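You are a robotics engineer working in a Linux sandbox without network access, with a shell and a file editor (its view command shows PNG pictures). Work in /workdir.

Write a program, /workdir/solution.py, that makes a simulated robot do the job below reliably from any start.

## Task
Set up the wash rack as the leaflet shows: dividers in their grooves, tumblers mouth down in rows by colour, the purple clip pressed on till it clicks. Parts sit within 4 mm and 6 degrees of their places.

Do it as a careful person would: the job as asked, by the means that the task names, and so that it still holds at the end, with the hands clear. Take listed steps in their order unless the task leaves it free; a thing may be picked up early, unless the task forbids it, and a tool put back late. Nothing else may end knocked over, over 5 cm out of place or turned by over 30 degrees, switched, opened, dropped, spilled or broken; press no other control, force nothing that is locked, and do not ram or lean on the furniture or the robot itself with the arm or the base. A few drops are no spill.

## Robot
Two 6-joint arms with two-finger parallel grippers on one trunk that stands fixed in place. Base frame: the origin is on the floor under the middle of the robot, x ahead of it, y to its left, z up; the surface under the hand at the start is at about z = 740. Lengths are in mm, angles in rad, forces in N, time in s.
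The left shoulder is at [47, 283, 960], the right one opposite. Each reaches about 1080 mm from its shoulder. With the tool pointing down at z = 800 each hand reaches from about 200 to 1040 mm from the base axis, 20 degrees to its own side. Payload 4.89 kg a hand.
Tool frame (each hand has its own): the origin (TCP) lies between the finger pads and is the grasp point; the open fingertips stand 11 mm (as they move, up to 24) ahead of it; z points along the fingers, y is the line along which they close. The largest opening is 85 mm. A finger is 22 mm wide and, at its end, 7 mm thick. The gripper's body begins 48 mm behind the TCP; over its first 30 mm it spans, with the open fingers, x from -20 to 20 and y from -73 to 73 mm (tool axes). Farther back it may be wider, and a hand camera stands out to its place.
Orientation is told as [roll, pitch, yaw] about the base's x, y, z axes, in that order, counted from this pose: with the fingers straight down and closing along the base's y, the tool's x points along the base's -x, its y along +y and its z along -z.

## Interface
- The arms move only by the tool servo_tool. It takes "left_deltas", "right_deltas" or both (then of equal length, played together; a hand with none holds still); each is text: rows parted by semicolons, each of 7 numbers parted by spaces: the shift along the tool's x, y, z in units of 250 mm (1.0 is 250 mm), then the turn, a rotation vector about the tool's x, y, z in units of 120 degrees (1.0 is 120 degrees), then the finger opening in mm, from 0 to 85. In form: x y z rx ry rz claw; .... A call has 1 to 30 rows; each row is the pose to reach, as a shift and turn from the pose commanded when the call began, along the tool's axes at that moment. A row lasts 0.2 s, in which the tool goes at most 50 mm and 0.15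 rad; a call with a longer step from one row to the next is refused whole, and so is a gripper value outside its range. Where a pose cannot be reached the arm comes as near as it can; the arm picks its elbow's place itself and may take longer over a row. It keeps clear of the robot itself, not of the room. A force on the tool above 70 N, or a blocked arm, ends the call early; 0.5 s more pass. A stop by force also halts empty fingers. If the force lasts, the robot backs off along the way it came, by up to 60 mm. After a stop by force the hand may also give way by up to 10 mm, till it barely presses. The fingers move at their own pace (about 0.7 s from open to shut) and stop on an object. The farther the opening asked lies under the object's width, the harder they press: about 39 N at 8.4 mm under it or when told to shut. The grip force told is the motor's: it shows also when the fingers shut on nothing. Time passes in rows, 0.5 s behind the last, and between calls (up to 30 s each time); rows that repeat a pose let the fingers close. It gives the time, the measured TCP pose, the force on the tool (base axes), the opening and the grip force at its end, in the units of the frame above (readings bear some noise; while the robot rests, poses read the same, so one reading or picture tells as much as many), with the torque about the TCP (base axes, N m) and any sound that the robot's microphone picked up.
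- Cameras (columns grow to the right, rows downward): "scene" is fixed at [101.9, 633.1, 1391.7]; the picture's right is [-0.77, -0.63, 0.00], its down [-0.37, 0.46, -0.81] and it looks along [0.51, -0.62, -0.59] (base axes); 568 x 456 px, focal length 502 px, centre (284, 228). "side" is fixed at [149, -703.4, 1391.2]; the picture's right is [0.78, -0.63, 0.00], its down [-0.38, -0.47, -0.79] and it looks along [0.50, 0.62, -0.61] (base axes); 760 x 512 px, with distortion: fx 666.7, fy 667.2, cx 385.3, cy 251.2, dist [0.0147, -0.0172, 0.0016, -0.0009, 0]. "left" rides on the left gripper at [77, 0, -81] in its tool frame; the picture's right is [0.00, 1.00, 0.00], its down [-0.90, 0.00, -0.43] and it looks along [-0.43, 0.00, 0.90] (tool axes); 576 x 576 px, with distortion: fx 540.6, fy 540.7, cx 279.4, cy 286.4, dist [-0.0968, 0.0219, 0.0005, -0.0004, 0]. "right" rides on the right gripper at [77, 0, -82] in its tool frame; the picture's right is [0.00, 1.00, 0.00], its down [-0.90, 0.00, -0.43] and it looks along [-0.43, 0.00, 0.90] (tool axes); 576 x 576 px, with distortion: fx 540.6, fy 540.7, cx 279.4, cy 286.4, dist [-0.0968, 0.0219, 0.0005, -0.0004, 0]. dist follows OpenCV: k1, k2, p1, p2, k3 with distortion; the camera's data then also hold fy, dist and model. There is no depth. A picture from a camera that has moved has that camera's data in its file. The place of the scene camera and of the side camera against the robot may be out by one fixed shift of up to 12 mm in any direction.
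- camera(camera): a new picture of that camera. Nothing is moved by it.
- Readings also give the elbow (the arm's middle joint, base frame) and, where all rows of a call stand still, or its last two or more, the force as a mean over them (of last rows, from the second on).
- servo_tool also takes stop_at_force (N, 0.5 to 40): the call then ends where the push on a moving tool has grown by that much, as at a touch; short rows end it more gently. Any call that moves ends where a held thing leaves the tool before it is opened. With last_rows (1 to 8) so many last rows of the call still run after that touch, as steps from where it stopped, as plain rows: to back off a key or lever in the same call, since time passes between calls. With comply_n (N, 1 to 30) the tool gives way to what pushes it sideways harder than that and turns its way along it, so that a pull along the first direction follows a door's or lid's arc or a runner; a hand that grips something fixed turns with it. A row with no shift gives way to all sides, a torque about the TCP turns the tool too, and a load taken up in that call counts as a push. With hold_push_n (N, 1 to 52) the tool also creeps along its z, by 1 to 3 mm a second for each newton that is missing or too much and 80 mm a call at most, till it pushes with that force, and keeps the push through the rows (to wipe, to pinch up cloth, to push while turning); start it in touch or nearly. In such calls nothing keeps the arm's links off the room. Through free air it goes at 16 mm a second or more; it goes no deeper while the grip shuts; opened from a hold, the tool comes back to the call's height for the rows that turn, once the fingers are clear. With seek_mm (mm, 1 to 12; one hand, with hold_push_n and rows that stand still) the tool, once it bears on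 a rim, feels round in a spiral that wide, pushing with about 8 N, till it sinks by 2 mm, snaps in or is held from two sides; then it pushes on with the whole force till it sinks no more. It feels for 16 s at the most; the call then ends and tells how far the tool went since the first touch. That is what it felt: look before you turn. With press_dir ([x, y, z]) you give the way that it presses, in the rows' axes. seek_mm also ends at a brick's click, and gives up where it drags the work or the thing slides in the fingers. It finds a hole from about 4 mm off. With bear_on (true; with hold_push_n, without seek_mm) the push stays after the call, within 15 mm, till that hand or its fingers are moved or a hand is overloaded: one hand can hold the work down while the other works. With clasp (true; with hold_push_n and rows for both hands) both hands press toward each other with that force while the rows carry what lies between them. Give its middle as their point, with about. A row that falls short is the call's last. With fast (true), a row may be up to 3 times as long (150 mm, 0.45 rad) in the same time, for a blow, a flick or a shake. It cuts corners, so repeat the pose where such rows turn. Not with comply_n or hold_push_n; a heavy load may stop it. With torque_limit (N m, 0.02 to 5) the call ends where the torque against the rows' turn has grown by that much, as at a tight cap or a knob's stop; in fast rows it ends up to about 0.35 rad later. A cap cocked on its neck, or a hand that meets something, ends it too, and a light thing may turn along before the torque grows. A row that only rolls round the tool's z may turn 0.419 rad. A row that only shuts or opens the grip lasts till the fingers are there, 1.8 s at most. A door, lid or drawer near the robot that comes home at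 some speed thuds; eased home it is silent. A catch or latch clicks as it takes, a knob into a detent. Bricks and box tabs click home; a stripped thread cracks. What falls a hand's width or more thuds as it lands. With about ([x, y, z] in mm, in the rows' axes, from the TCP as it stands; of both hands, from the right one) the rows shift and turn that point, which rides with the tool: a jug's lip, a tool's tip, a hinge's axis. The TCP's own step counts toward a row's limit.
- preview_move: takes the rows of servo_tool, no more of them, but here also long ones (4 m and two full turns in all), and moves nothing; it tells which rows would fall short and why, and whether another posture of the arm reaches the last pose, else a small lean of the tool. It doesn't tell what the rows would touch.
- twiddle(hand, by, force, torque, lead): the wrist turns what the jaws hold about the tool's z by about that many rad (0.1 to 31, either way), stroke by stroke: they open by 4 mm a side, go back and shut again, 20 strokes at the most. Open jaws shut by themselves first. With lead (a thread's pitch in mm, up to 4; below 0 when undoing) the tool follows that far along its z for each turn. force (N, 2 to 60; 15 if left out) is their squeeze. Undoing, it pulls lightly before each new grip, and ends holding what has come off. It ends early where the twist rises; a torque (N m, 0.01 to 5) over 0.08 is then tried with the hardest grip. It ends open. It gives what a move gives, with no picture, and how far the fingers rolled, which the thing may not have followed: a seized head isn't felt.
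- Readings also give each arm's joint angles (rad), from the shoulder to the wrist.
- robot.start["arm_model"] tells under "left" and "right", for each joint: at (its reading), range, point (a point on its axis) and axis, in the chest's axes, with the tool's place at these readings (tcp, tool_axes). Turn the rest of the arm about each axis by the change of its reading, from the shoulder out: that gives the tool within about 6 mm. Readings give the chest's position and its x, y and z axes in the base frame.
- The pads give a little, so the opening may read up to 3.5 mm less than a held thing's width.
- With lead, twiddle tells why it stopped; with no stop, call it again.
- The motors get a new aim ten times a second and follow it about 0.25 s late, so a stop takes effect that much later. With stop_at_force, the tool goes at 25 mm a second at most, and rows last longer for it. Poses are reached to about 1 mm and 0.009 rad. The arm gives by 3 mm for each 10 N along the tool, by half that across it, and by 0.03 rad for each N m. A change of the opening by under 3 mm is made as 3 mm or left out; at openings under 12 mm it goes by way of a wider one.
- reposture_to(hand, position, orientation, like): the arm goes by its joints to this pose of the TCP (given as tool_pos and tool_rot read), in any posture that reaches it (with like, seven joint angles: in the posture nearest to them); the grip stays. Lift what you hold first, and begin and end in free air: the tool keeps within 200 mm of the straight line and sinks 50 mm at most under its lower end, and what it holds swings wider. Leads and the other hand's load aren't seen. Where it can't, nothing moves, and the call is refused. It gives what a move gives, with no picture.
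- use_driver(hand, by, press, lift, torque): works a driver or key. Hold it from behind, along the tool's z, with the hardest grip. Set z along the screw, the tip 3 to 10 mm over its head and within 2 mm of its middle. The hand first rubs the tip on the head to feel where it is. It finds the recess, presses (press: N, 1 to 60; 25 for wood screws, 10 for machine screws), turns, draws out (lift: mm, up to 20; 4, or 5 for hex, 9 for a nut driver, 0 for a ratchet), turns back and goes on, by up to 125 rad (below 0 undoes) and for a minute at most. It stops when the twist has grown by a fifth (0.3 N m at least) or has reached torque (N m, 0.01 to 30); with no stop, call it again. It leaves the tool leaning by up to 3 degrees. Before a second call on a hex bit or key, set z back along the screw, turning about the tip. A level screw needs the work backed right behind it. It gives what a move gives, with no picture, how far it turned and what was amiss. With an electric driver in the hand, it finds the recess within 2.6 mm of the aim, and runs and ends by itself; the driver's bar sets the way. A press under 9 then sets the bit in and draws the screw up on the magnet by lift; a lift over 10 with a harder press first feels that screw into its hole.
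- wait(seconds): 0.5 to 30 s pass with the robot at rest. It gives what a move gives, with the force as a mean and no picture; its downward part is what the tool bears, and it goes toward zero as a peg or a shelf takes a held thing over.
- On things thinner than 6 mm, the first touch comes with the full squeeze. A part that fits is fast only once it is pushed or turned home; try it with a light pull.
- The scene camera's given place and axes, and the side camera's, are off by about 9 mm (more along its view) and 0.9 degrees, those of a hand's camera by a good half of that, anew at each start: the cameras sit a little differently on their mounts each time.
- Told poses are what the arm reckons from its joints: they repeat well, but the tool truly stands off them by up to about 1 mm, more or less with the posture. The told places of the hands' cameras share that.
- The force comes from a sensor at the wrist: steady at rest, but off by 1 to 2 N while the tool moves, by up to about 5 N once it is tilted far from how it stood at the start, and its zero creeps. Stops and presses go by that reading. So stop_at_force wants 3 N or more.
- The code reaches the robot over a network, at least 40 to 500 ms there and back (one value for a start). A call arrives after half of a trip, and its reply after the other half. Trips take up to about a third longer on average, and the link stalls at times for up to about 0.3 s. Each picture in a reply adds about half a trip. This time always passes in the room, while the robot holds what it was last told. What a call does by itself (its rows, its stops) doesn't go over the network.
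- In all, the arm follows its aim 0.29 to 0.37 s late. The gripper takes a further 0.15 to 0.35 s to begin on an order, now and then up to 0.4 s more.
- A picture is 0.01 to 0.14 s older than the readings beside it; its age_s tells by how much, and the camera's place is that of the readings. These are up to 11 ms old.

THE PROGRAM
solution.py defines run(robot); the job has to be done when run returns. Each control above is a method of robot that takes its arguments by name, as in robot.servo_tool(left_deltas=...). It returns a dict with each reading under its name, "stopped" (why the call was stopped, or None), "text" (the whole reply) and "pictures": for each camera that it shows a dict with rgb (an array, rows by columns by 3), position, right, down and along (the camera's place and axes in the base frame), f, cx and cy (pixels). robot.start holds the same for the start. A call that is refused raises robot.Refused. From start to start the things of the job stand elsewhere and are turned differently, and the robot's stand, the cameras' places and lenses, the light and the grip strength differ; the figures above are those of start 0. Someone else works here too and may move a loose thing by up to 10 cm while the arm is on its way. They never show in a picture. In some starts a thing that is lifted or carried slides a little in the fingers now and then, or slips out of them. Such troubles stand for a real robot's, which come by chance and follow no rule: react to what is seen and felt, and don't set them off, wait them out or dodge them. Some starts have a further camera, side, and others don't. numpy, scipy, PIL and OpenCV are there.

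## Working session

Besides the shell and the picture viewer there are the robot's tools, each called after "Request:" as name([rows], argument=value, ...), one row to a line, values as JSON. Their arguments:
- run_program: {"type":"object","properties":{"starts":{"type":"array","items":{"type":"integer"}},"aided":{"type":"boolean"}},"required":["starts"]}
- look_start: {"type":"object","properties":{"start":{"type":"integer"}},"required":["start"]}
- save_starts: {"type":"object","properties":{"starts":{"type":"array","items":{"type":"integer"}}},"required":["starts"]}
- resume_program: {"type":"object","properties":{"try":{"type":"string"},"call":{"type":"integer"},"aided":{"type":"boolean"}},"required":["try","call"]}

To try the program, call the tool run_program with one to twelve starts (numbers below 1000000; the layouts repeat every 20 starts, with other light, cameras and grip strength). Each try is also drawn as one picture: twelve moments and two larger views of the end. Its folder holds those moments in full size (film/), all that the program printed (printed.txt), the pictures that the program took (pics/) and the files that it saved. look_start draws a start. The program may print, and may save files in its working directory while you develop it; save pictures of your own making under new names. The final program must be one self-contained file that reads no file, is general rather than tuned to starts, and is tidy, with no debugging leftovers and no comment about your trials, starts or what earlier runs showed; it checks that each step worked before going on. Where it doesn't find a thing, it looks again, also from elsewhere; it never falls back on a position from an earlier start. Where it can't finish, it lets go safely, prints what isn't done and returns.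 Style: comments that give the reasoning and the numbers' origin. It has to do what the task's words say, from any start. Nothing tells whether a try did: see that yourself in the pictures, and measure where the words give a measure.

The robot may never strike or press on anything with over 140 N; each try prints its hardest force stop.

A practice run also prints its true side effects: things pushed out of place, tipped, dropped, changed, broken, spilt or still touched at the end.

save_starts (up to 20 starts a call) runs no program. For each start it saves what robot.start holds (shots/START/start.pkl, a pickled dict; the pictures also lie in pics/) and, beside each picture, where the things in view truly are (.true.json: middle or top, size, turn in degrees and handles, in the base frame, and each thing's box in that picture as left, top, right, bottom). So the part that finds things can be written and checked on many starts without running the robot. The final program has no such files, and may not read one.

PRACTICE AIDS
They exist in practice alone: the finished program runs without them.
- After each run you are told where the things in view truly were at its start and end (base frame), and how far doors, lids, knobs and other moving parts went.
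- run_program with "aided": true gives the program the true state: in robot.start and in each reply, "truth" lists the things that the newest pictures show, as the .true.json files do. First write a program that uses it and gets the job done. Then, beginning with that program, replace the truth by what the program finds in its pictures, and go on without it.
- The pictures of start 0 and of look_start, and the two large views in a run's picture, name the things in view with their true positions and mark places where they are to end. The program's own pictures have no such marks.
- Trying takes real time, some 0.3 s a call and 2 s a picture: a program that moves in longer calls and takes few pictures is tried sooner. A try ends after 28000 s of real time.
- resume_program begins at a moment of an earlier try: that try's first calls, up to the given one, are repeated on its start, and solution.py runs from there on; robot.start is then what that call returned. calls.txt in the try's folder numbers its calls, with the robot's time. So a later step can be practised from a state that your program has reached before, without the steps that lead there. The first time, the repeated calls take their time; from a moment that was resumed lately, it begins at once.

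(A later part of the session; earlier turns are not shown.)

View /workdir/runs/017_start45/film.png

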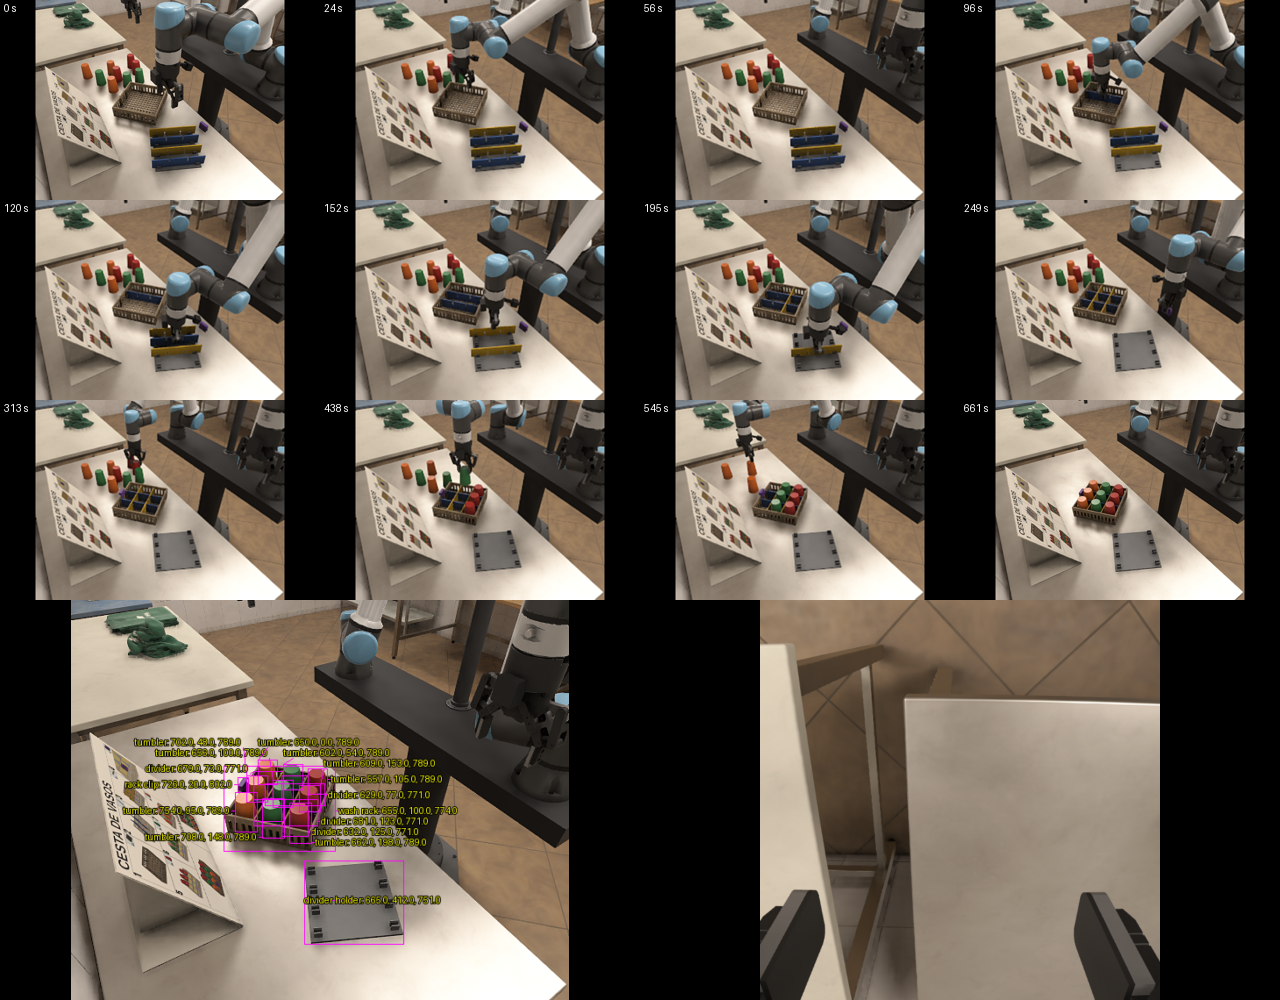

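```bash
cd /workdir && cat build.py && cat src/a_head.py
```

```text
import sys,glob,pickle
# build.py [final | resume RUN START CALL | extra.py ...]
src=''.join(open(f).read() for f in sorted(glob.glob('/workdir/src/*.py'))); A=sys.argv[1:]
if A[:1]==['resume']:
    S=pickle.load(open('/workdir/runs/%03d_start%s/states.pkl'%(int(A[1]),A[2]),'rb'))[int(A[3])]; S['n']=int(A[3])
    src+='\nRESUME = '+repr(S)+'\n'; A=A[4:]
if A!=['final']:
    src+='\n\n'+''.join(open(f).read() for f in A)+open('/workdir/tmp/hook.py').read()
open('/workdir/solution.py','w').write(src)
import collections
import copy
import functools
import itertools

import cv2
import numpy as np
from scipy.spatial.transform import Rotation

EX, EY, EZ = np.eye(3)

RACK_HALF, RACK_WALL, RACK_HEIGHT, RACK_FLOOR = 109.0, 6.0, 62.0, 5.7
GRID_PITCH, GRID_HOLE = 15.75, 9.7
GROOVE = 35.0
NUB = 24.0
TABLE_GUESS = 740.0

CAMERA_AT = np.array([76.8, 0.0, -81.6])
CAMERA_TILT = np.radians(25.45)
MOUNT_SPREAD = np.array([4, 4, 7, 8, 8, 8.0])

HUES = {"red": (-22, 20, 0.25), "orange": (-64, -24, 0.40), "yellow": (-100, -70, 0.42),
        "green": (-175, -125, 0.15), "blue": (105, 150, 0.20), "purple": (45, 88, 0.25)}
BEIGE = np.float32([0.5, -0.87])


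def unit(v):
    return np.asarray(v, float) / np.linalg.norm(v)


def turn(axis, angle):
    return Rotation.from_rotvec(unit(axis) * angle).as_matrix()


class Pose:
    """A rigid frame: origin p and axes R (as columns)."""

    def __init__(self, p=(0, 0, 0), R=np.eye(3)):
        self.p, self.R = np.array(p, float), np.array(R, float)

    def __mul__(self, other):
        return Pose(self(other.p), self.R @ other.R)

    def __call__(self, points):
        return np.asarray(points, float) @ self.R.T + self.p

    def inv(self):
        return Pose(-self.R.T @ self.p, self.R.T)

    def shifted(self, by):
        return Pose(self.p + by, self.R)

    def nudged(self, step):
        """Moved along (mm) and about (mrad) its own axes."""
        return self * Pose(step[:3], Rotation.from_rotvec(np.asarray(step[3:]) / 1000).as_matrix())

    def gap_to(self, other):
        """Distance (mm) and angle (rad) to another pose."""
        return np.linalg.norm(other.p - self.p), Rotation.from_matrix(self.R.T @ other.R).magnitude()


MOUNT = Pose(CAMERA_AT, turn(EY, -CAMERA_TILT) @ np.array([EY, -EX, EZ]).T)


def box(x0, x1, y0, y1, z0, z1):
    return np.array(list(itertools.product((x0, x1), (y0, y1), (z0, z1))), float)


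def cone(profile):
    angles = np.linspace(0, 2 * np.pi, 48, endpoint=False)
    return np.array([(r * np.cos(a), r * np.sin(a), z) for z, r in profile for a in angles])


TUMBLER_HEIGHT, MOUTH_RADIUS, FOOT_RADIUS = 86.0, 28.75, 21.67
DIVIDER_HALF, DIVIDER_HEIGHT, STAND_FLOOR = 101.5, 52.0, 6.5
CLIP_HALF = 18.0
ON_LEVEL = np.array([10, 10, 0, 0, 0, 100.0])
FREE = np.array([10, 10, 10, 200, 200, 200.0])


DOWN = np.diag([-1.0, 1.0, -1.0])


def hand_axes(yaw, lean=0.0):
    """Tool axes for a yaw and a lean about the closing line; with a positive lean the camera is on the low side."""
    return turn(EZ, yaw) @ turn(EY, -lean) @ DOWN


def tip_reach(gap):
    """How far the fingertips stand ahead of the TCP: 11 mm open, 24 mm shut, on the arc of the links."""
    return float(np.interp(gap, [0, 20, 40, 55, 70, 85], [24.2, 24.0, 22.3, 19.8, 16.2, 11.0]))


def spins(count):
    return [Pose(R=turn(EZ, 2 * np.pi * k / count)) for k in range(count)]


class Block:
    """An obstacle: a box between two corners of its frame, its sides padded by a radius that may taper upwards."""

    def __init__(self, pose, low, high, radii=(0, 0)):
        self.back, self.radii = pose.inv(), radii
        self.middle, self.half = np.add(low, high) / 2, np.abs(np.subtract(high, low)) / 2

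    def distance(self, points):
        local = self.back(points) - self.middle
        beyond = np.abs(local) - self.half
        radius = np.interp(local[:, 2], [-self.half[2], self.half[2]], self.radii)
        aside = np.hypot(*beyond[:, :2].clip(0).T) - radius
        return np.hypot(aside.clip(0), beyond[:, 2].clip(0))

    def hides(self, points, eye):
        """Which points lie more than 3 mm behind the block as seen from the eye."""
        half = self.half + 0.95 * np.mean(self.radii) * np.array([1, 1, 0])
        eye = self.back(eye) - self.middle
        rays = self.back(points) - self.middle - eye + 1e-9
        a, b = (-half - eye) / rays, (half - eye) / rays
        enters, leaves = np.minimum(a, b).max(1), np.maximum(a, b).min(1)
        return (enters < leaves) & (enters < 1 - 3 / np.linalg.norm(rays, axis=1))


def rack_blocks(rack):
    inner = RACK_HALF - RACK_WALL
    return ([Block(rack * spin, (inner, -RACK_HALF, 0), (RACK_HALF, RACK_HALF, RACK_HEIGHT)) for spin in spins(4)]
            + [Block(rack, (inner, y - 3.5, RACK_HEIGHT), (RACK_HALF, y + 3.5, RACK_HEIGHT + 6)) for y in (-NUB, NUB)]
            + [Block(rack, (-inner, -inner, 0), (inner, inner, RACK_FLOOR))])


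def stand_blocks(slot):
    """The strip of the stand under a divider with this pose, and the lugs that hold it."""
    return [Block(slot, (-95, -25, -STAND_FLOOR), (95, 25, 0)),
            *(Block(slot, (69 * side, -8, 0), (85 * side, 8, 15)) for side in (-1, 1))]


class Grasp:
    """A tool pose in a part's frame, given by where the middle of the fingertips' ends comes when they are shut."""

    def __init__(self, tips, axes, width, play, cost=0.0):
        self.pose = Pose(tips - tip_reach(width) * axes[:, 2], axes)
        self.width, self.opening, self.cost = width, width + play, cost


def leaning_grasp(lowest, yaw, lean, width, play, cost=0.0):
    """A grasp from above whose pads lie across the part's z axis and reach down to the height lowest."""
    axes = hand_axes(yaw, lean)
    pad = (lowest + 11 * (np.cos(lean) + abs(np.sin(lean)))) * EZ
    return Grasp(pad + 11 * axes[:, 2], axes, width, play, cost)


class Part:
    """A part, with the pose in which it was last seen."""

    def __init__(self, colour, pose=None):
        self.colour, self.pose, self.standing = colour, pose, False
        self.points = np.vstack(self.solid)
        self.middle = (self.points.min(0) + self.points.max(0)) / 2

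    @property
    def centre(self):
        return self.pose(self.middle)

    @property
    def upright(self):
        return self.pose.R[2, 2] > 0.97

    def block(self):
        return Block(self.pose, self.points.min(0), self.points.max(0))

    def turned(self, pose, rotation):
        """The pose turned about the part's middle and its own axes."""
        return pose * Pose(self.middle, rotation) * Pose(-self.middle)

    def tidy_pose(self, table):
        """Takes the scatter out of a measured pose: within 4 degrees of standing or lying, the part does just that."""
        self.pose = max((self.pose * spin for spin in self.symmetry), key=lambda pose: pose.R[2] @ self.lying[2])
        for up in (EZ, self.lying[2]):
            if self.pose.R[2] @ up > np.cos(0.07):
                self.pose = self.turned(self.pose, Rotation.align_vectors(self.pose.R[2], up)[0].as_matrix())
        self.pose = self.pose.shifted(max(0, table - self.pose(self.points)[:, 2].min()) * EZ)

    def ways(self):
        """The level directions in which the part can be pushed without turning or rolling it."""
        axes = self.pose.R.T[[2] if isinstance(self, Tumbler) else [0, 1, 2]]
        return [side * unit(axis * [1, 1, 0]) for axis in axes if abs(axis[2]) < 0.4 for side in (1, -1)]

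    def resting(self, spot, axes):
        """The pose with these axes in which the part's middle is over a spot and its lowest point level with it."""
        lowest = ((self.points - self.middle) @ axes[2]).min()
        return Pose(spot - lowest * EZ, axes) * Pose(-self.middle)


class Tumbler(Part):
    """Origin in the middle of the mouth, z towards the foot."""
    solid = [cone([(0, MOUTH_RADIUS), (76, 22.65), (TUMBLER_HEIGHT, FOOT_RADIUS)])]
    probe = cone([(2, MOUTH_RADIUS - 1), (TUMBLER_HEIGHT - 2, FOOT_RADIUS - 1)])[::3]
    name, spacing, view_distance, least_area = "tumbler", 2.5, 300, 900
    symmetry, lookalikes = spins(24), [np.eye(3), turn(EX, np.pi)]
    hover, entered, slack, force, proud = 86, 0, 12, 4, 0
    shifts = [(0, 0, 0), (2.5, 0, 0), (-2.5, 0, 0), (0, 2.5, 0), (0, -2.5, 0)]
    lying = turn(EY, -np.pi / 2 - np.arctan(6.1 / 76))

    def block(self):
        return Block(self.pose, (0, 0, 0), (0, 0, TUMBLER_HEIGHT), (MOUTH_RADIUS, FOOT_RADIUS))

    def grasps(self, pose):
        up = pose.R[2]
        if up[2] > 0.97:
            return [leaning_grasp(TUMBLER_HEIGHT - 26, yaw, lean, 47, play, (25 - play) / 10) for play in (25, 12)
                    for lean in np.radians([0, -10, 10, -20, 20, -28, 28, -36]) for yaw in np.radians(np.arange(0, 360, 15))]
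        level = np.arctan2(up[1], up[0]) + np.array([0, np.pi])
        return [leaning_grasp(lowest, yaw, lean, width, 20, cost)
                for lean in np.radians(np.arange(-150, 151, 7.5)) for yaw in level
                for lowest, width, cost in ((TUMBLER_HEIGHT - 26, 47, 0.3), (40, 50, 0), (20, 53, 1))]


class Divider(Part):
    """Origin in the middle of the lower edge, x along it, z up; blue ones are notched above, yellow ones below."""
    probe = np.array([(x, 0, z) for x in np.linspace(-100, 100, 12) for z in (1.5, 26, 50.5)])
    name, spacing, view_distance, least_area = "divider", 1.5, 370, 500
    symmetry, lookalikes = spins(2), [np.eye(3), turn(EX, np.pi)]
    hover, entered, slack, force, proud = 68, 44, 9, 6, 0
    shifts = [(x, 0, 0) for x in (0, 2.5, -2.5, 5, -5)]
    lying = turn(EX, np.pi / 2)

    def __init__(self, colour, pose=None):
        end, inner, outer = DIVIDER_HALF, GROOVE - 2.75, GROOVE + 2.75
        tab = [(outer, 20), (outer, 47.5), (outer + 3, 52), (end - 2, 52), (end, 50), (end, 20)]
        halves = [[(end - 2, 0), (end, 2), (end, 26)], [(inner, 20), (inner, 47.5), (inner - 3, 52)]]
        shapes = [tab, [(-x, z) for x, z in tab], *(half + [(-x, z) for x, z in half] for half in halves)]
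        self.solid = [np.array([(x, y, z if colour == "blue" else DIVIDER_HEIGHT - z) for x, z in shape for y in (-2, 2)])
                      for shape in shapes]
        super().__init__(colour, pose)

    def grasps(self, pose):
        """By the faces over the upper edge, best in the middle and deep."""
        return [Grasp([x, 0, DIVIDER_HEIGHT - depth], hand_axes(yaw, lean), 4, play,
                      abs(x) / 25 + (30 - depth) / 8 + (24 - play) / 8 + 3 * abs(lean))
                for x in (0, -15, 15, -55, 55, -70, 70, -82, 82) for depth in (30, 20, 13) for play in (24, 13)
                for yaw in (0, np.pi) for lean in (0, -0.25, 0.25)]

    def edge_grasps(self):
        """Across the long edges of one that lies, beyond the notches, so that the middle is left to the other hand."""
        return [Grasp([x, 11 * np.sin(abs(lean)) - depth, DIVIDER_HEIGHT / 2], self.lying.T @ hand_axes(yaw, lean),
                      DIVIDER_HEIGHT, play, abs(x) / 50 + (10 - depth) / 8 + (18 - play) / 8 + 10 * abs(lean))
                for x in (-58, 58, -72, 72, -88, 88) for depth in (10, 5, 1.7) for play in (18, 9)
                for yaw in (0, np.pi) for lean in (0, -0.15, 0.15, -0.3, 0.3)]


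class Clip(Part):
    """Origin in the middle, y along the slot, z towards the back."""
    solid = [np.vstack([box(-6.7, 6.7, -18.8, 18.8, 1, 17), box(-5.6, 5.6, -19.9, 19.9, 1, 17),
                        box(-5.6, 5.6, -18.8, 18.8, 1, CLIP_HALF)]),
             *(np.vstack([box(3.25, 6.8, -20, 20, -15.2, 1), box(6, 6.8, -20, 20, -CLIP_HALF, 1)]) * [side, 1, 1]
               for side in (-1, 1))]
    probe = np.array(list(itertools.product((-5.5, 5.5), (-18.5, 0, 18.5), (-17, 0, 17))))
    name, spacing, view_distance, least_area = "clip", 1.0, 200, 250
    symmetry = spins(2)
    hover, entered, slack, force, proud = 27, 15, 2.5, 8, 5
    shifts = [(0, 0, 0), (1.2, 0, 0), (-1.2, 0, 0), (0, 2, 0), (0, -2, 0), (2.5, 0, 0), (-2.5, 0, 0)]
    lookalikes = [turn(EX, k * np.pi / 2) for k in range(4)]
    lying = turn(EY, -np.pi / 2)

    def grasps(self, pose):
        up = pose.R[2]
        leans, yaws = np.radians(np.arange(-157.5, 158, 7.5)), (0, np.pi)
        if abs(up[0]) > 0.8:
            grasps = []
            for axes in (hand_axes(yaw, lean) for lean in leans for yaw in yaws):
                edge = axes[:, 0] * np.sign(axes[:, 0] @ up + 1e-6)
                corner = -5 * up + (6 - 8 * edge[2] - 8 * axes[2, 2] * (axes[2, 2] > 0)) * EZ
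                grasps.append(Grasp(corner + 11 * edge, axes, 39.5, 20))
            return grasps
        return ([leaning_grasp(-6, yaw + np.pi / 2, lean, 13, 22) for lean in leans for yaw in yaws]
                + [leaning_grasp(2, yaw, lean, 39.5, 20, 2) for lean in leans for yaw in yaws])
```

```bash
cd /workdir && cat src/b_vision.py
```

```text
def sample(image, uv):
    uv = np.asarray(uv, np.float32)
    flat = uv.reshape(-1, 2)
    rows = -(-len(flat) // 1000)
    grid = np.resize(flat, (rows, 1000, 2))
    out = cv2.remap(image, grid[..., 0], grid[..., 1], cv2.INTER_LINEAR, borderMode=cv2.BORDER_REPLICATE)
    return out.reshape(rows * 1000, -1)[:len(flat)].reshape(uv.shape[:-1] + image.shape[2:])


def log_chroma(rgb):
    log = np.log(cv2.GaussianBlur(rgb, (0, 0), 0.8) + 6)
    return np.dstack([log[..., 0] - log[..., 1], log[..., 2] - log[..., 1]])


class View:
    def __init__(self, picture, neutral=None, fix=np.zeros(6), gap=None):
        self.rgb = picture["rgb"].astype(np.float32)
        self.size = np.array(self.rgb.shape[1::-1])
        axes = np.array([picture["right"], picture["down"], picture["along"]], float).T
        self.told = Pose(picture["position"], Rotation.from_matrix(axes).as_matrix())
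        self.f = np.array([picture["f"], picture.get("fy") or picture["f"]], float)
        self.centre = np.array([picture["cx"], picture["cy"]], float)
        self.dist = np.zeros(5) if picture.get("dist") is None else np.array(picture["dist"], float)
        chroma = log_chroma(self.rgb)
        self.neutral = np.median(chroma, axis=(0, 1)) if neutral is None else neutral
        self.chroma = chroma - self.neutral.astype(np.float32)
        hue = np.degrees(np.arctan2(self.chroma[..., 1], self.chroma[..., 0]))
        strength = np.linalg.norm(self.chroma, axis=2)
        self.gap, self.blocks = gap, []
        self.correct(fix)
        self.masks = {name: cv2.medianBlur(((hue > lo) & (hue < hi) & (strength > least)).astype(np.uint8), 3)
                      .astype(np.float32) for name, (lo, hi, least) in HUES.items()}
        self.coloured = cv2.dilate(cv2.morphologyEx(sum(self.masks.values()), cv2.MORPH_OPEN, np.ones((3, 3))),
                                   np.ones((7, 7)))

    def correct(self, fix):
        """Applies the camera's mounting error, and blanks out the fingers as they appear from there."""
        self.pose = self.told.nudged(fix)
        self.tool = self.told * MOUNT.inv()
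        self.fingers = np.zeros(self.rgb.shape[:2], np.float32)
        if self.gap is not None:
            inner, tip = self.gap / 2, tip_reach(self.gap)
            for side, part in itertools.product((-1, 1), (box(-11.5, 11.5, inner - 0.5, inner + 9, tip - 40, tip + 0.5),
                                                          box(-11.5, 11.5, inner, inner + 14, tip - 40, tip - 6),
                                                          box(-20, 20, inner, inner + 32, tip - 60, tip - 38))):
                uv = self.project(self.tool(part * [1, side, 1]))
                cv2.fillConvexPoly(self.fingers, cv2.convexHull(np.round(uv).astype(np.int32)), 1)

    def pixels(self, local):
        xy = local[..., :2] / np.maximum(local[..., 2:], 1.0)
        x, y = xy[..., 0], xy[..., 1]
        k1, k2, p1, p2, k3 = self.dist
        r2 = np.minimum(x * x + y * y, 1.5)
        gain = 1 + r2 * (k1 + r2 * (k2 + r2 * k3))
        return np.stack([x * gain + 2 * p1 * x * y + p2 * (r2 + 2 * x * x),
                         y * gain + p1 * (r2 + 2 * y * y) + 2 * p2 * x * y], -1) * self.f + self.centre

    def project(self, points):
        return self.pixels((np.asarray(points, float) - self.pose.p) @ self.pose.R)

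    def rays(self, uv):
        seen = (np.asarray(uv, float).reshape(-1, 2) - self.centre) / self.f
        xy = cv2.undistortPoints(seen[:, None], np.eye(3), self.dist)[:, 0]
        return np.c_[xy, np.ones(len(xy))] @ self.pose.R.T

    def on_level(self, uv, z):
        rays = self.rays(uv)
        return self.pose.p + rays * ((z - self.pose.p[2]) / np.minimum(rays[:, 2:], -1e-3))

    def shows(self, uv, margin=3):
        return ((uv > margin) & (uv < self.size - 1 - margin)).all(-1) & (sample(self.fingers, uv) < 0.01)

    def normals(self, points, along):
        step = self.project(points + along) - self.project(points)
        return np.c_[step[:, 1], -step[:, 0]] / np.linalg.norm(step, axis=1, keepdims=True).clip(1e-9)

    def strongest_edge(self, uv, normal, reach):
        """Offset along each normal of the strongest step within reach, and whether there is a clear one."""
        steps = np.arange(-reach - 1, reach + 1.01, 0.5)
        profile = sample(self.rgb, uv[:, None] + normal[:, None] * steps[:, None])
        slope = np.linalg.norm(profile[:, 3:] - profile[:, :-3], axis=2)
        slope = slope[:, 1:] + slope[:, :-1]
        best = slope.argmax(1)
        at = best.clip(1, slope.shape[1] - 2)
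        a, b, c = (slope[np.arange(len(uv)), at + k] for k in (-1, 0, 1))
        offset = steps[at + 2] + 0.25 * (c - a) / np.maximum(2 * b - a - c, 1e-3)
        return offset, (best == at) & (b > 16)


def rack_edges(rack, view, with_floor):
    """Points on those edges of the rack (its own frame) that the camera sees against something farther off.

    With each comes the direction in which the rack ends there, and whether it is on the rim.
    """
    eye = rack.inv()(view.pose.p)
    groups = []
    for out, run in (spin.R.T[:2] for spin in spins(4)):
        spread = np.linspace(-98, 98, 50)[:, None] * run + RACK_HEIGHT * EZ
        if eye @ out < RACK_HALF:
            groups.append((spread + RACK_HALF * out, out, True))
        if eye @ out > RACK_HALF - RACK_WALL:
            groups.append((spread + (RACK_HALF - RACK_WALL) * out, -out, True))
        if with_floor:
            holes = (np.arange(-6, 6) + 0.5) * GRID_PITCH
            a, b = np.meshgrid(holes + GRID_HOLE / 2, np.r_[holes - 2, holes + 2])
            floor = a.reshape(-1, 1) * out + b.reshape(-1, 1) * run + RACK_FLOOR * EZ
            at_rim = floor + (eye - floor) * (RACK_HEIGHT - RACK_FLOOR) / (eye[2] - RACK_FLOOR)
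            groups.append((floor[(floor @ out < eye @ out) & (np.abs(at_rim[:, :2]).max(1) < 98)], -out, False))
    points, beyond, on_rim = zip(*groups)
    counts = [len(group) for group in points]
    return np.vstack(points), np.repeat(beyond, counts, 0), np.repeat(on_rim, counts)


def match_rack(rack, view, reach_mm, with_floor):
    points, beyond, on_rim = rack_edges(rack, view, with_floor)
    uv = view.project(rack(points))
    free = view.shows(uv, 6) & (sample(view.coloured, uv) < 0.01)
    points, beyond, on_rim, uv = points[free], beyond[free], on_rim[free], uv[free]
    if not len(uv):
        return points, uv, uv, on_rim, on_rim
    normal = view.normals(rack(points), np.cross(beyond, EZ) @ rack.R.T)
    reach = max(2, round(reach_mm * view.f[0] / np.linalg.norm(rack(RACK_HEIGHT * EZ) - view.pose.p)))
    offset, clear = view.strongest_edge(uv, normal, reach)
    found = uv + normal * offset[:, None]
    # Wall and grid bars are both 6 mm thick, so edges alone also fit 6 mm off. The table behind an edge is not beige.
    against_table = ~on_rim | ((points * beyond).sum(1) > 0)
    paler = (sample(view.chroma, found - 2.5 * normal) - sample(view.chroma, found + 2.5 * normal)) @ BEIGE
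    clear &= ~against_table | (paler > 0.025)
    return points[clear], found[clear], normal[clear], on_rim[clear], on_rim


def solve(residual, spreads, scale=0.4, worth=1.0, start=None):
    """Robust Gauss-Newton from zero; each unknown is expected within its spread, and is fixed where that is 0."""
    spreads = np.asarray(spreads, float)
    free = np.flatnonzero(spreads)
    x = np.zeros(len(spreads)) if start is None else np.array(start, float)
    for _ in range(3):
        r = residual(x)
        jac = np.array([(residual(x + 0.01 * np.eye(len(x))[k]) - r) / 0.01 for k in free]).T
        step = np.zeros(len(free))
        for width in np.array([16, 8, 4, 2, 1, 1, 1]) * scale:
            weight = worth / (1 + ((r + jac @ step) / width) ** 2)
            prior = 1 / spreads[free] ** 2
            step = -np.linalg.solve((jac.T * weight) @ jac + np.diag(prior), (jac.T * weight) @ r + prior * x[free])
        x[free] += step
    return x


def misfit_of(pose, views, matches):
    """Pixels between a posed thing's edge points and the edges matched to them, across those edges."""
    return np.concatenate([((view.project(pose(m[0])) - m[1]) * m[2]).sum(1) for view, m in zip(views, matches)])


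def rack_agreement(rack, view):
    """The share of the rim and of the floor's grid in sight that lies on edges of the picture, whichever is less."""
    match = match_rack(rack, view, 1.5, True)
    good = np.abs(misfit_of(rack, [view], [match])) < 1.2
    rim = good[match[3]].sum() / max(match[4].sum(), 40)
    floor = (good[~match[3]].sum() + 30) / ((~match[4]).sum() + 30)
    return min(rim, 1.2 * floor)


def fit_rack(rack, view, reaches=(3, 2, 1.5, 1.2), height_free=False):
    """The pose nearby that puts the rack's edges on the picture's, and how well the rim agrees then."""
    for reach in reaches:
        match = match_rack(rack, view, reach, reach < 3)
        if match[3].sum() < 20:
            return rack, 0.0
        rack = rack.nudged(solve(lambda x: misfit_of(rack.nudged(x), [view], [match]), [10, 10, 10 * height_free, 0, 0, 50]))
    return rack, rack_agreement(rack, view)


def rack_candidates(view, table, around, radius, yaws=np.radians(np.arange(0, 90, 1.5)), count=4):
    """Squares of the rim's size that the picture shows at the rim's height, the best first."""
    cell = 1.5
    ticks = np.arange(-radius - RACK_HALF - 10, radius + RACK_HALF + 10, cell)
    outer, inner = round(RACK_HALF / cell), round((RACK_HALF - RACK_WALL) / cell)
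    middle = (outer + inner) // 2
    log = np.log(cv2.GaussianBlur(view.rgb, (0, 0), 0.7).mean(2) + 10)
    beige = np.clip(view.chroma @ BEIGE, 0, 0.25) * (view.coloured < 0.5)
    image = np.dstack([log, beige.astype(np.float32)])
    found = []
    for yaw in yaws:
        frame = Pose([around[0], around[1], table], turn(EZ, yaw))
        corners = np.linspace(0, len(ticks) - 1, 33) * cell + ticks[0]
        coarse = view.project(frame(np.dstack(np.meshgrid(corners, corners) + (np.full((33, 33), RACK_HEIGHT),))))
        at = np.linspace(0, 32, len(ticks), dtype=np.float32)
        uv = cv2.remap(coarse.astype(np.float32), *np.meshgrid(at, at), cv2.INTER_LINEAR)
        flat = cv2.remap(image, uv, None, cv2.INTER_LINEAR)
        seen = 1 - cv2.remap(view.fingers, uv, None, cv2.INTER_LINEAR, borderValue=1)
        score = 0
        for axis in (0, 1):
            line = (1, 2 * inner) if axis == 1 else (2 * inner, 1)
            step = np.abs(np.roll(flat, 1, axis) - np.roll(flat, -1, axis))
            edge = cv2.blur(np.minimum(step[..., 0] / 0.25 + step[..., 1] / 0.15, 1) * seen, line)
            tint = cv2.blur(flat[..., 1] * seen, line) / 0.2
            for side in (-1, 1):
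                wall = (np.roll(edge, side * outer, axis) + np.roll(edge, side * inner, axis)
                        + np.roll(tint, side * middle, axis) - np.roll(tint, side * (outer + 4), axis))
                score = score + np.sqrt(np.maximum(wall, 0))
        score = score[outer + 4:-outer - 4, outer + 4:-outer - 4]
        row, col = np.unravel_index(score.argmax(), score.shape)
        found.append((score.max(), Pose(frame([ticks[col + outer + 4], ticks[row + outer + 4], 0]), frame.R)))
    return [pose for _, pose in sorted(found, key=lambda item: -item[0])[:count]]


def find_rack(view, table, around, radius, height_free=False):
    """The best fit of the rack near a point; a poor one is tried again a wall's thickness off in each direction."""
    def best(poses):
        return max((fit_rack(pose, view, height_free=height_free) for pose in poses), key=lambda fit: fit[1])
    rack, agree = best(rack_candidates(view, table, around, radius))
    if agree < 0.75:
        rack, agree = best(rack * Pose((x, y, 0)) for x, y in itertools.product((0, -RACK_WALL, RACK_WALL), repeat=2))
    return rack, agree


def facing_like(rack, known):
    """The rack's rim looks the same every quarter turn: takes the turn nearest to a known pose."""
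    return min((rack * Pose(R=turn(EZ, k * np.pi / 2)) for k in range(4)), key=lambda pose: pose.gap_to(known)[1])


def match_fingers(views):
    """Finds four edges of each open finger; gives their misfit as a function of the camera's mounting error."""
    edges = [((-11, 42.7, -12), (-11, 42.7, 5)), ((-6, 42.8, 11), (6, 42.8, 11)),
             ((9.7, 44, 9.7), (9.7, 48.5, 9.7)), ((11, 44.1, -12), (11, 44.1, 5))]
    points = np.vstack([np.linspace(a, b, 10) * [1, side, 1] for side in (-1, 1) for a, b in edges])
    along = np.repeat([unit(np.subtract(b, a)) * [1, side, 1] for side in (-1, 1) for a, b in edges], 10, 0)
    view = copy.copy(views[0])
    view.rgb, view.pose = np.mean([each.rgb for each in views], 0), MOUNT
    normal, found = view.normals(points, along), view.project(points)
    log = np.log(view.rgb.mean(2) + 10)
    shifts = np.dstack(np.meshgrid(*[np.arange(-70.0, 71)] * 2)).reshape(-1, 1, 2)
    for finger in (slice(0, 40), slice(40, 80)):
        outline, across = found[finger][:30], normal[finger][:30]
        outward = 1.5 * across * np.sign(((outline - found[finger].mean(0)) * across).sum(1, keepdims=True))
        contrast = sample(log, outline + shifts + outward) - sample(log, outline + shifts - outward)
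        found[finger] += shifts[np.minimum(contrast, 0.4).mean(1).argmax()]
    clear = np.ones(len(points), bool)

    def misfit(fix):
        return ((view.pixels(MOUNT.nudged(fix).inv()(points)) - found) * normal).sum(1)[clear]
    fix = solve(misfit, MOUNT_SPREAD, 3, 0.5)
    for reach in (4, 2):
        view.pose = MOUNT.nudged(fix)
        offset, clear = view.strongest_edge(view.project(points), normal, reach)
        found = view.project(points) + normal * offset[:, None]
        fix = solve(misfit, MOUNT_SPREAD, 0.4, 0.5, fix)
    return fix, misfit


def calibrate(views, rack):
    """Mounting error of a hand camera and the rack's pose, from views of the rack at several yaws."""
    fix, finger_misfit = match_fingers(views)

    def joint_fit(matches, fix, rack, scale):
        def misfit(x):
            moved = rack.nudged(x[6:])
            return np.concatenate([finger_misfit(x[:6])] + [
                ((view.pixels((view.told.nudged(x[:6]).inv() * moved)(m[0])) - m[1]) * m[2]).sum(1) for view, m in matches])
        worth = np.concatenate([np.full(len(finger_misfit(fix)), 0.5)] + [np.where(m[3], 0.2, 0.1) for _, m in matches])
        x = solve(misfit, np.r_[MOUNT_SPREAD, 30, 30, 30, 0, 0, 100], scale, worth, np.r_[fix, np.zeros(6)])
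        return x[:6], rack.nudged(x[6:])

    # The first view is a close one, which shows too little of the rim to find the rack by itself.
    matches = []
    for view in views[1:]:
        view.correct(fix)
        own, agree = find_rack(view, rack.p[2], rack.p, 20, True)
        if agree > 0.5:
            matches.append((view, match_rack(facing_like(own, rack), view, 1.5, True)))
    if len(matches) < 3:
        return None
    for scale in (1.5, 0.6, 0.4, 0.4):
        fix, rack = joint_fit(matches, fix, rack, scale)
        for view in views:
            view.correct(fix)
        matches = [(view, match_rack(rack, view, 1.5, True)) for view in views]
    return (fix, rack) if all(rack_agreement(rack, view) > 0.6 for view in views[1:]) else None


def nub_scores(rack, views):
    """For each of the four walls, how much paler the places of the two nubs are than the rim beside them."""
    scores = np.zeros(4)
    for k, view in itertools.product(range(4), views):
        wall = rack * Pose(R=turn(EZ, k * np.pi / 2))
        for side in (-1, 1):
            mid = RACK_HALF - RACK_WALL / 2
            uv = view.project(wall([[mid, side * (NUB + 1), RACK_HEIGHT + 4], [mid, side * (NUB + 22), RACK_HEIGHT],
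                                    [mid, side * 4, RACK_HEIGHT]]))
            if view.shows(uv).all():
                beige = sample(view.chroma, uv) @ BEIGE
                light = np.log(sample(view.rgb, uv).mean(1) + 6)
                scores[k] += beige[1:].mean() - beige[0] + 0.5 * (light[0] - light[1:].mean())
    return scores


def outline(solid, pose, view, spacing):
    """Points (in the solid's frame) along the outline that the camera sees, with outward normals in the picture."""
    hulls, edges = [], []
    for piece in solid:
        local = view.pose.inv()(pose(piece))
        flat = (1000 * local[:, :2] / local[:, 2:].clip(5)).astype(np.float32)
        ring = cv2.convexHull(flat, returnPoints=False)[:, 0]
        hulls.append(flat[ring])
        a, run = piece[ring], piece[np.roll(ring, -1)] - piece[ring]
        length = np.linalg.norm(run, axis=1)
        ends = np.cumsum(length)
        walked = np.arange(spacing / 2, ends[-1], spacing)
        k = np.searchsorted(ends, walked)
        along = run[k] / length[k, None]
        edges.append((a[k] + along * (walked - ends[k] + length[k])[:, None], along))
    points, along = (np.vstack(column) for column in zip(*edges))
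    normal = view.normals(pose(points), 0.1 * along @ pose.R.T)
    local = view.pose.inv()(pose(points))
    beyond = 1000 * local[:, :2] / local[:, 2:].clip(5) + 2 * normal
    free = local[:, 2] > 30
    if len(solid) > 1:
        free &= [all(cv2.pointPolygonTest(hull, tuple(point), False) < 0 for hull in hulls) for point in beyond]
    return points[free], normal[free]


def match_outline(part, pose, view, reach_mm, keep=None):
    """Where the part's colour ends next to each outline point; also how many of the points are in sight."""
    points, normal = outline(part.solid, pose, view, part.spacing)
    uv = view.project(pose(points))
    free = view.shows(uv, 5) & view.shows(uv + 4 * normal, 2)
    if keep is not None:
        free &= keep(points)
    for block in view.blocks:
        free &= ~block.hides(pose(points), view.pose.p)
    points, normal, uv = points[free], normal[free], uv[free]
    if not len(uv):
        return points, uv, normal, 0
    reach = max(3, round(reach_mm * view.f[0] / np.linalg.norm(pose.p - view.pose.p)))
    steps = np.arange(-reach - 2, reach + 3)
    line = uv[:, None] + normal[:, None] * steps[:, None]
    inside = sample(view.masks[part.colour], line) > 0.5
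    ends = inside[:, :-3] & inside[:, 1:-2] & ~inside[:, 2:-1] & ~inside[:, 3:] & view.shows(line[:, 3:], 1)
    nearest = np.where(ends, np.abs(steps[1:-2] + 0.5), np.inf).argmin(1)
    rough = uv + normal * ((steps[1:-2][nearest] + 0.5) * ends.any(1))[:, None]
    offset, clear = view.strongest_edge(rough, normal, 3)
    good = clear & (ends.any(1) | inside[:, reach])
    return points[good], (rough + normal * offset[:, None])[good], normal[good], len(uv)


def fit_part(part, pose, views, spreads, reaches=(8, 4, 2), keep=None, axes=np.eye(3)):
    """Fits a part's outline to its colour, free along and about the given axes as far as the spreads allow.

    Gives the pose and the share of the outline in sight that agrees.
    """
    frame = Pose(pose(part.middle), axes)
    inner, x, agree = frame.inv() * pose, np.zeros(6), 0.0
    for reach in reaches:
        matches = [match_outline(part, frame.nudged(x) * inner, view, reach, keep) for view in views]
        if sum(len(m[0]) for m in matches) < 10:
            return pose, 0.0

        def misfit(x):
            return misfit_of(frame.nudged(x) * inner, views, matches)
        x = solve(misfit, spreads, 0.7, 0.3, x)
        agree = (np.abs(misfit(x)) < 1.8).sum() / sum(m[3] for m in matches)
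    return frame.nudged(x) * inner, agree


def above(height):
    return lambda points: points[:, 2] > height


def blobs(view, colour, least):
    """The pixels (column, row) of each patch of a colour, largest first."""
    count, labels, stats, _ = cv2.connectedComponentsWithStats((view.masks[colour] * (1 - view.fingers)).astype(np.uint8))
    order = 1 + np.argsort(-stats[1:, cv2.CC_STAT_AREA])
    return [np.argwhere(labels == k)[:, ::-1] for k in order if stats[k, cv2.CC_STAT_AREA] >= least]


def distinct(fits, apart):
    """Of fits (pose, agreement) closer together than apart, the best one each; the best first."""
    kept = []
    for pose, agree in sorted(fits, key=lambda fit: -fit[1]):
        if all(np.linalg.norm(pose.p - other.p) > apart for other, _ in kept):
            kept.append((pose, agree))
    return kept


def standing_tumblers(part, view, level):
    """Tumblers standing on a level: places where the whole outline is filled with the colour, fitted to its edge."""
    mask = view.masks[part.colour]
    rows, cols = np.nonzero(cv2.erode(mask, np.ones((9, 9)))[::4, ::4])
    if not len(rows):
        return []
    places = view.on_level(4.0 * np.c_[cols, rows], level + TUMBLER_HEIGHT - 5)
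    places = np.unique(np.round(places[np.linalg.norm(places - view.pose.p, axis=1) < 900] / 3) * 3, axis=0)
    places[:, 2] = level
    probe = part.probe * [0.93, 0.93, 1]
    uv = view.project(places[:, None] + probe)
    seen = view.shows(uv)
    own = sample(mask, uv) * seen
    hidden = np.maximum(~seen, sample(view.coloured, uv)) * (1 - own)
    hidden[:, len(probe) // 2:] *= 0.5
    score = (own + 0.7 * hidden).mean(1)
    fits = []
    while len(score) and score.max() > 0.8:
        place = places[score > score.max() - 0.01]
        place = place[np.linalg.norm(place - place[0], axis=1) < 12].mean(0)
        fits.append(fit_part(part, Pose(place), [view], ON_LEVEL * [1, 1, 0, 0, 0, 0]))
        score[np.linalg.norm(places - place, axis=1) < 20] = 0
    return distinct([fit for fit in fits if fit[1] > 0.45], 45)


def standing_dividers(part, view, level):
    """Dividers standing on edge on a level, seen from above: long thin patches of the colour."""
    fits = []
    for uv in blobs(view, part.colour, 150):
        flat = view.on_level(uv, level + 0.75 * DIVIDER_HEIGHT)[:, :2]
        middle = flat.mean(0)
        along = np.linalg.svd(flat - middle, full_matrices=False)[2][0]
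        run = (flat - middle) @ along
        if 100 < np.ptp(run) < 280:
            axes = turn(EZ, np.arctan2(along[1], along[0]))
            for centre in (run.min() + DIVIDER_HALF, run.max() - DIVIDER_HALF):
                start = Pose([*middle + centre * along, level], axes)
                fits.append(fit_part(part, start, [view], ON_LEVEL, (14, 8, 4, 2), above(40), axes))
    return distinct([fit for fit in fits if fit[1] > 0.45], 25)


def blank_out(view, colour, parts):
    """Takes parts whose poses are known out of a colour's mask, so that only unknown ones are left in it."""
    for part in parts:
        if part.colour == colour:
            known = np.zeros(view.rgb.shape[:2], np.uint8)
            uv = view.project(part.pose(part.points)).clip(-2000, 2000)
            cv2.fillConvexPoly(known, cv2.convexHull(np.round(uv).astype(np.int32)), 1)
            view.masks[colour] *= 1 - cv2.dilate(known, np.ones((5, 5)))


def patch_near(view, part, point):
    """The pixels of the part's colour that lie where it could be if it touched the ray through a point."""
    size = np.linalg.norm(np.ptp(part.points, axis=0)) * view.f[0] / np.linalg.norm(point - view.pose.p)
    aim = view.project(point)
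    patches = [uv for uv in blobs(view, part.colour, 60) if np.linalg.norm(uv - aim, axis=1).min() < size / 2 + 60]
    if not patches:
        return None
    main = patches[0]
    return np.vstack([uv for uv in patches if len(uv) > len(main) / 6
                      and np.linalg.norm(uv - main.mean(0), axis=1).max() < 0.8 * size or uv is main])


def search_pose(part, views, around):
    """A part's pose in any attitude near a point, from views out of several directions, with its agreement.

    A swarm of poses is bred towards those whose probe points fall on the part's colour in every view and span
    its whole patch. The best is then fitted to the outline, in each of the attitudes that look nearly the same.
    """
    patches = [patch_near(view, part, around) for view in views]
    if any(uv is None for uv in patches):
        return None, 0.0
    across = [np.eye(3) - np.outer(ray, ray) for view, uv in zip(views, patches) for ray in [unit(view.rays(uv.mean(0))[0])]]
    around = np.linalg.solve(sum(across), sum(plane @ view.pose.p for plane, view in zip(across, views)))
    compass = np.array([spin.R[:2, 0] for spin in spins(12)]).T
    clues = []
    for view, uv in zip(views, patches):
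        scale = np.linalg.norm(around - view.pose.p) / view.f[0]
        away = scale * cv2.distanceTransform((view.masks[part.colour] < 0.5).astype(np.uint8), cv2.DIST_L2, 5)
        hidden = np.pad(np.maximum(view.fingers, view.coloured)[1:-1, 1:-1], 1, constant_values=1) > 0.5
        clues.append((view, np.where(hidden, away.clip(0, 3), np.sqrt(3 * away).clip(0, away)).astype(np.float32),
                      np.percentile(uv @ compass, 99.5, axis=0), scale))

    def cost(points):
        total = 0
        for view, penalty, extent, scale in clues:
            uv = view.project(points)
            total = total + sample(penalty, uv).mean(1) + np.log1p(scale * (extent - (uv @ compass).max(1)).clip(0)).mean(1)
        return total
    random, half = np.random.default_rng(0), np.ptp(part.points, axis=0) / 2
    swing = 20 / (20 + np.linalg.norm(np.cross(np.eye(3), half), axis=1))
    fits = []
    while len(fits) < 4 * len(part.lookalikes) and max((agree for _, agree in fits), default=0) < 0.8:
        places = around + random.normal(size=(4000, 3)) * half.max() / 8
        turns = Rotation.from_quat(random.normal(size=(4000, 4)))
        for width in np.geomspace(1, 0.05, 18):
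            points = np.einsum("nij,kj->nki", turns.as_matrix(), part.probe - part.middle) + places[:, None]
            parents = np.tile(np.argsort(cost(points))[:40], 25)
            noise = random.normal(size=(len(parents), 6)) * width * (np.arange(len(parents)) >= 40)[:, None]
            places = places[parents] + noise[:, :3] * (3 + half.max() / 10)
            turns = turns[parents] * Rotation.from_rotvec(noise[:, 3:] * swing)
        best = Pose(places[0], turns[0].as_matrix()) * Pose(-part.middle)
        fits += [fit_part(part, part.turned(best, flip), views, FREE, (6, 4, 2.5, 1.5)) for flip in part.lookalikes]
    return max(fits, key=lambda fit: fit[1])
```

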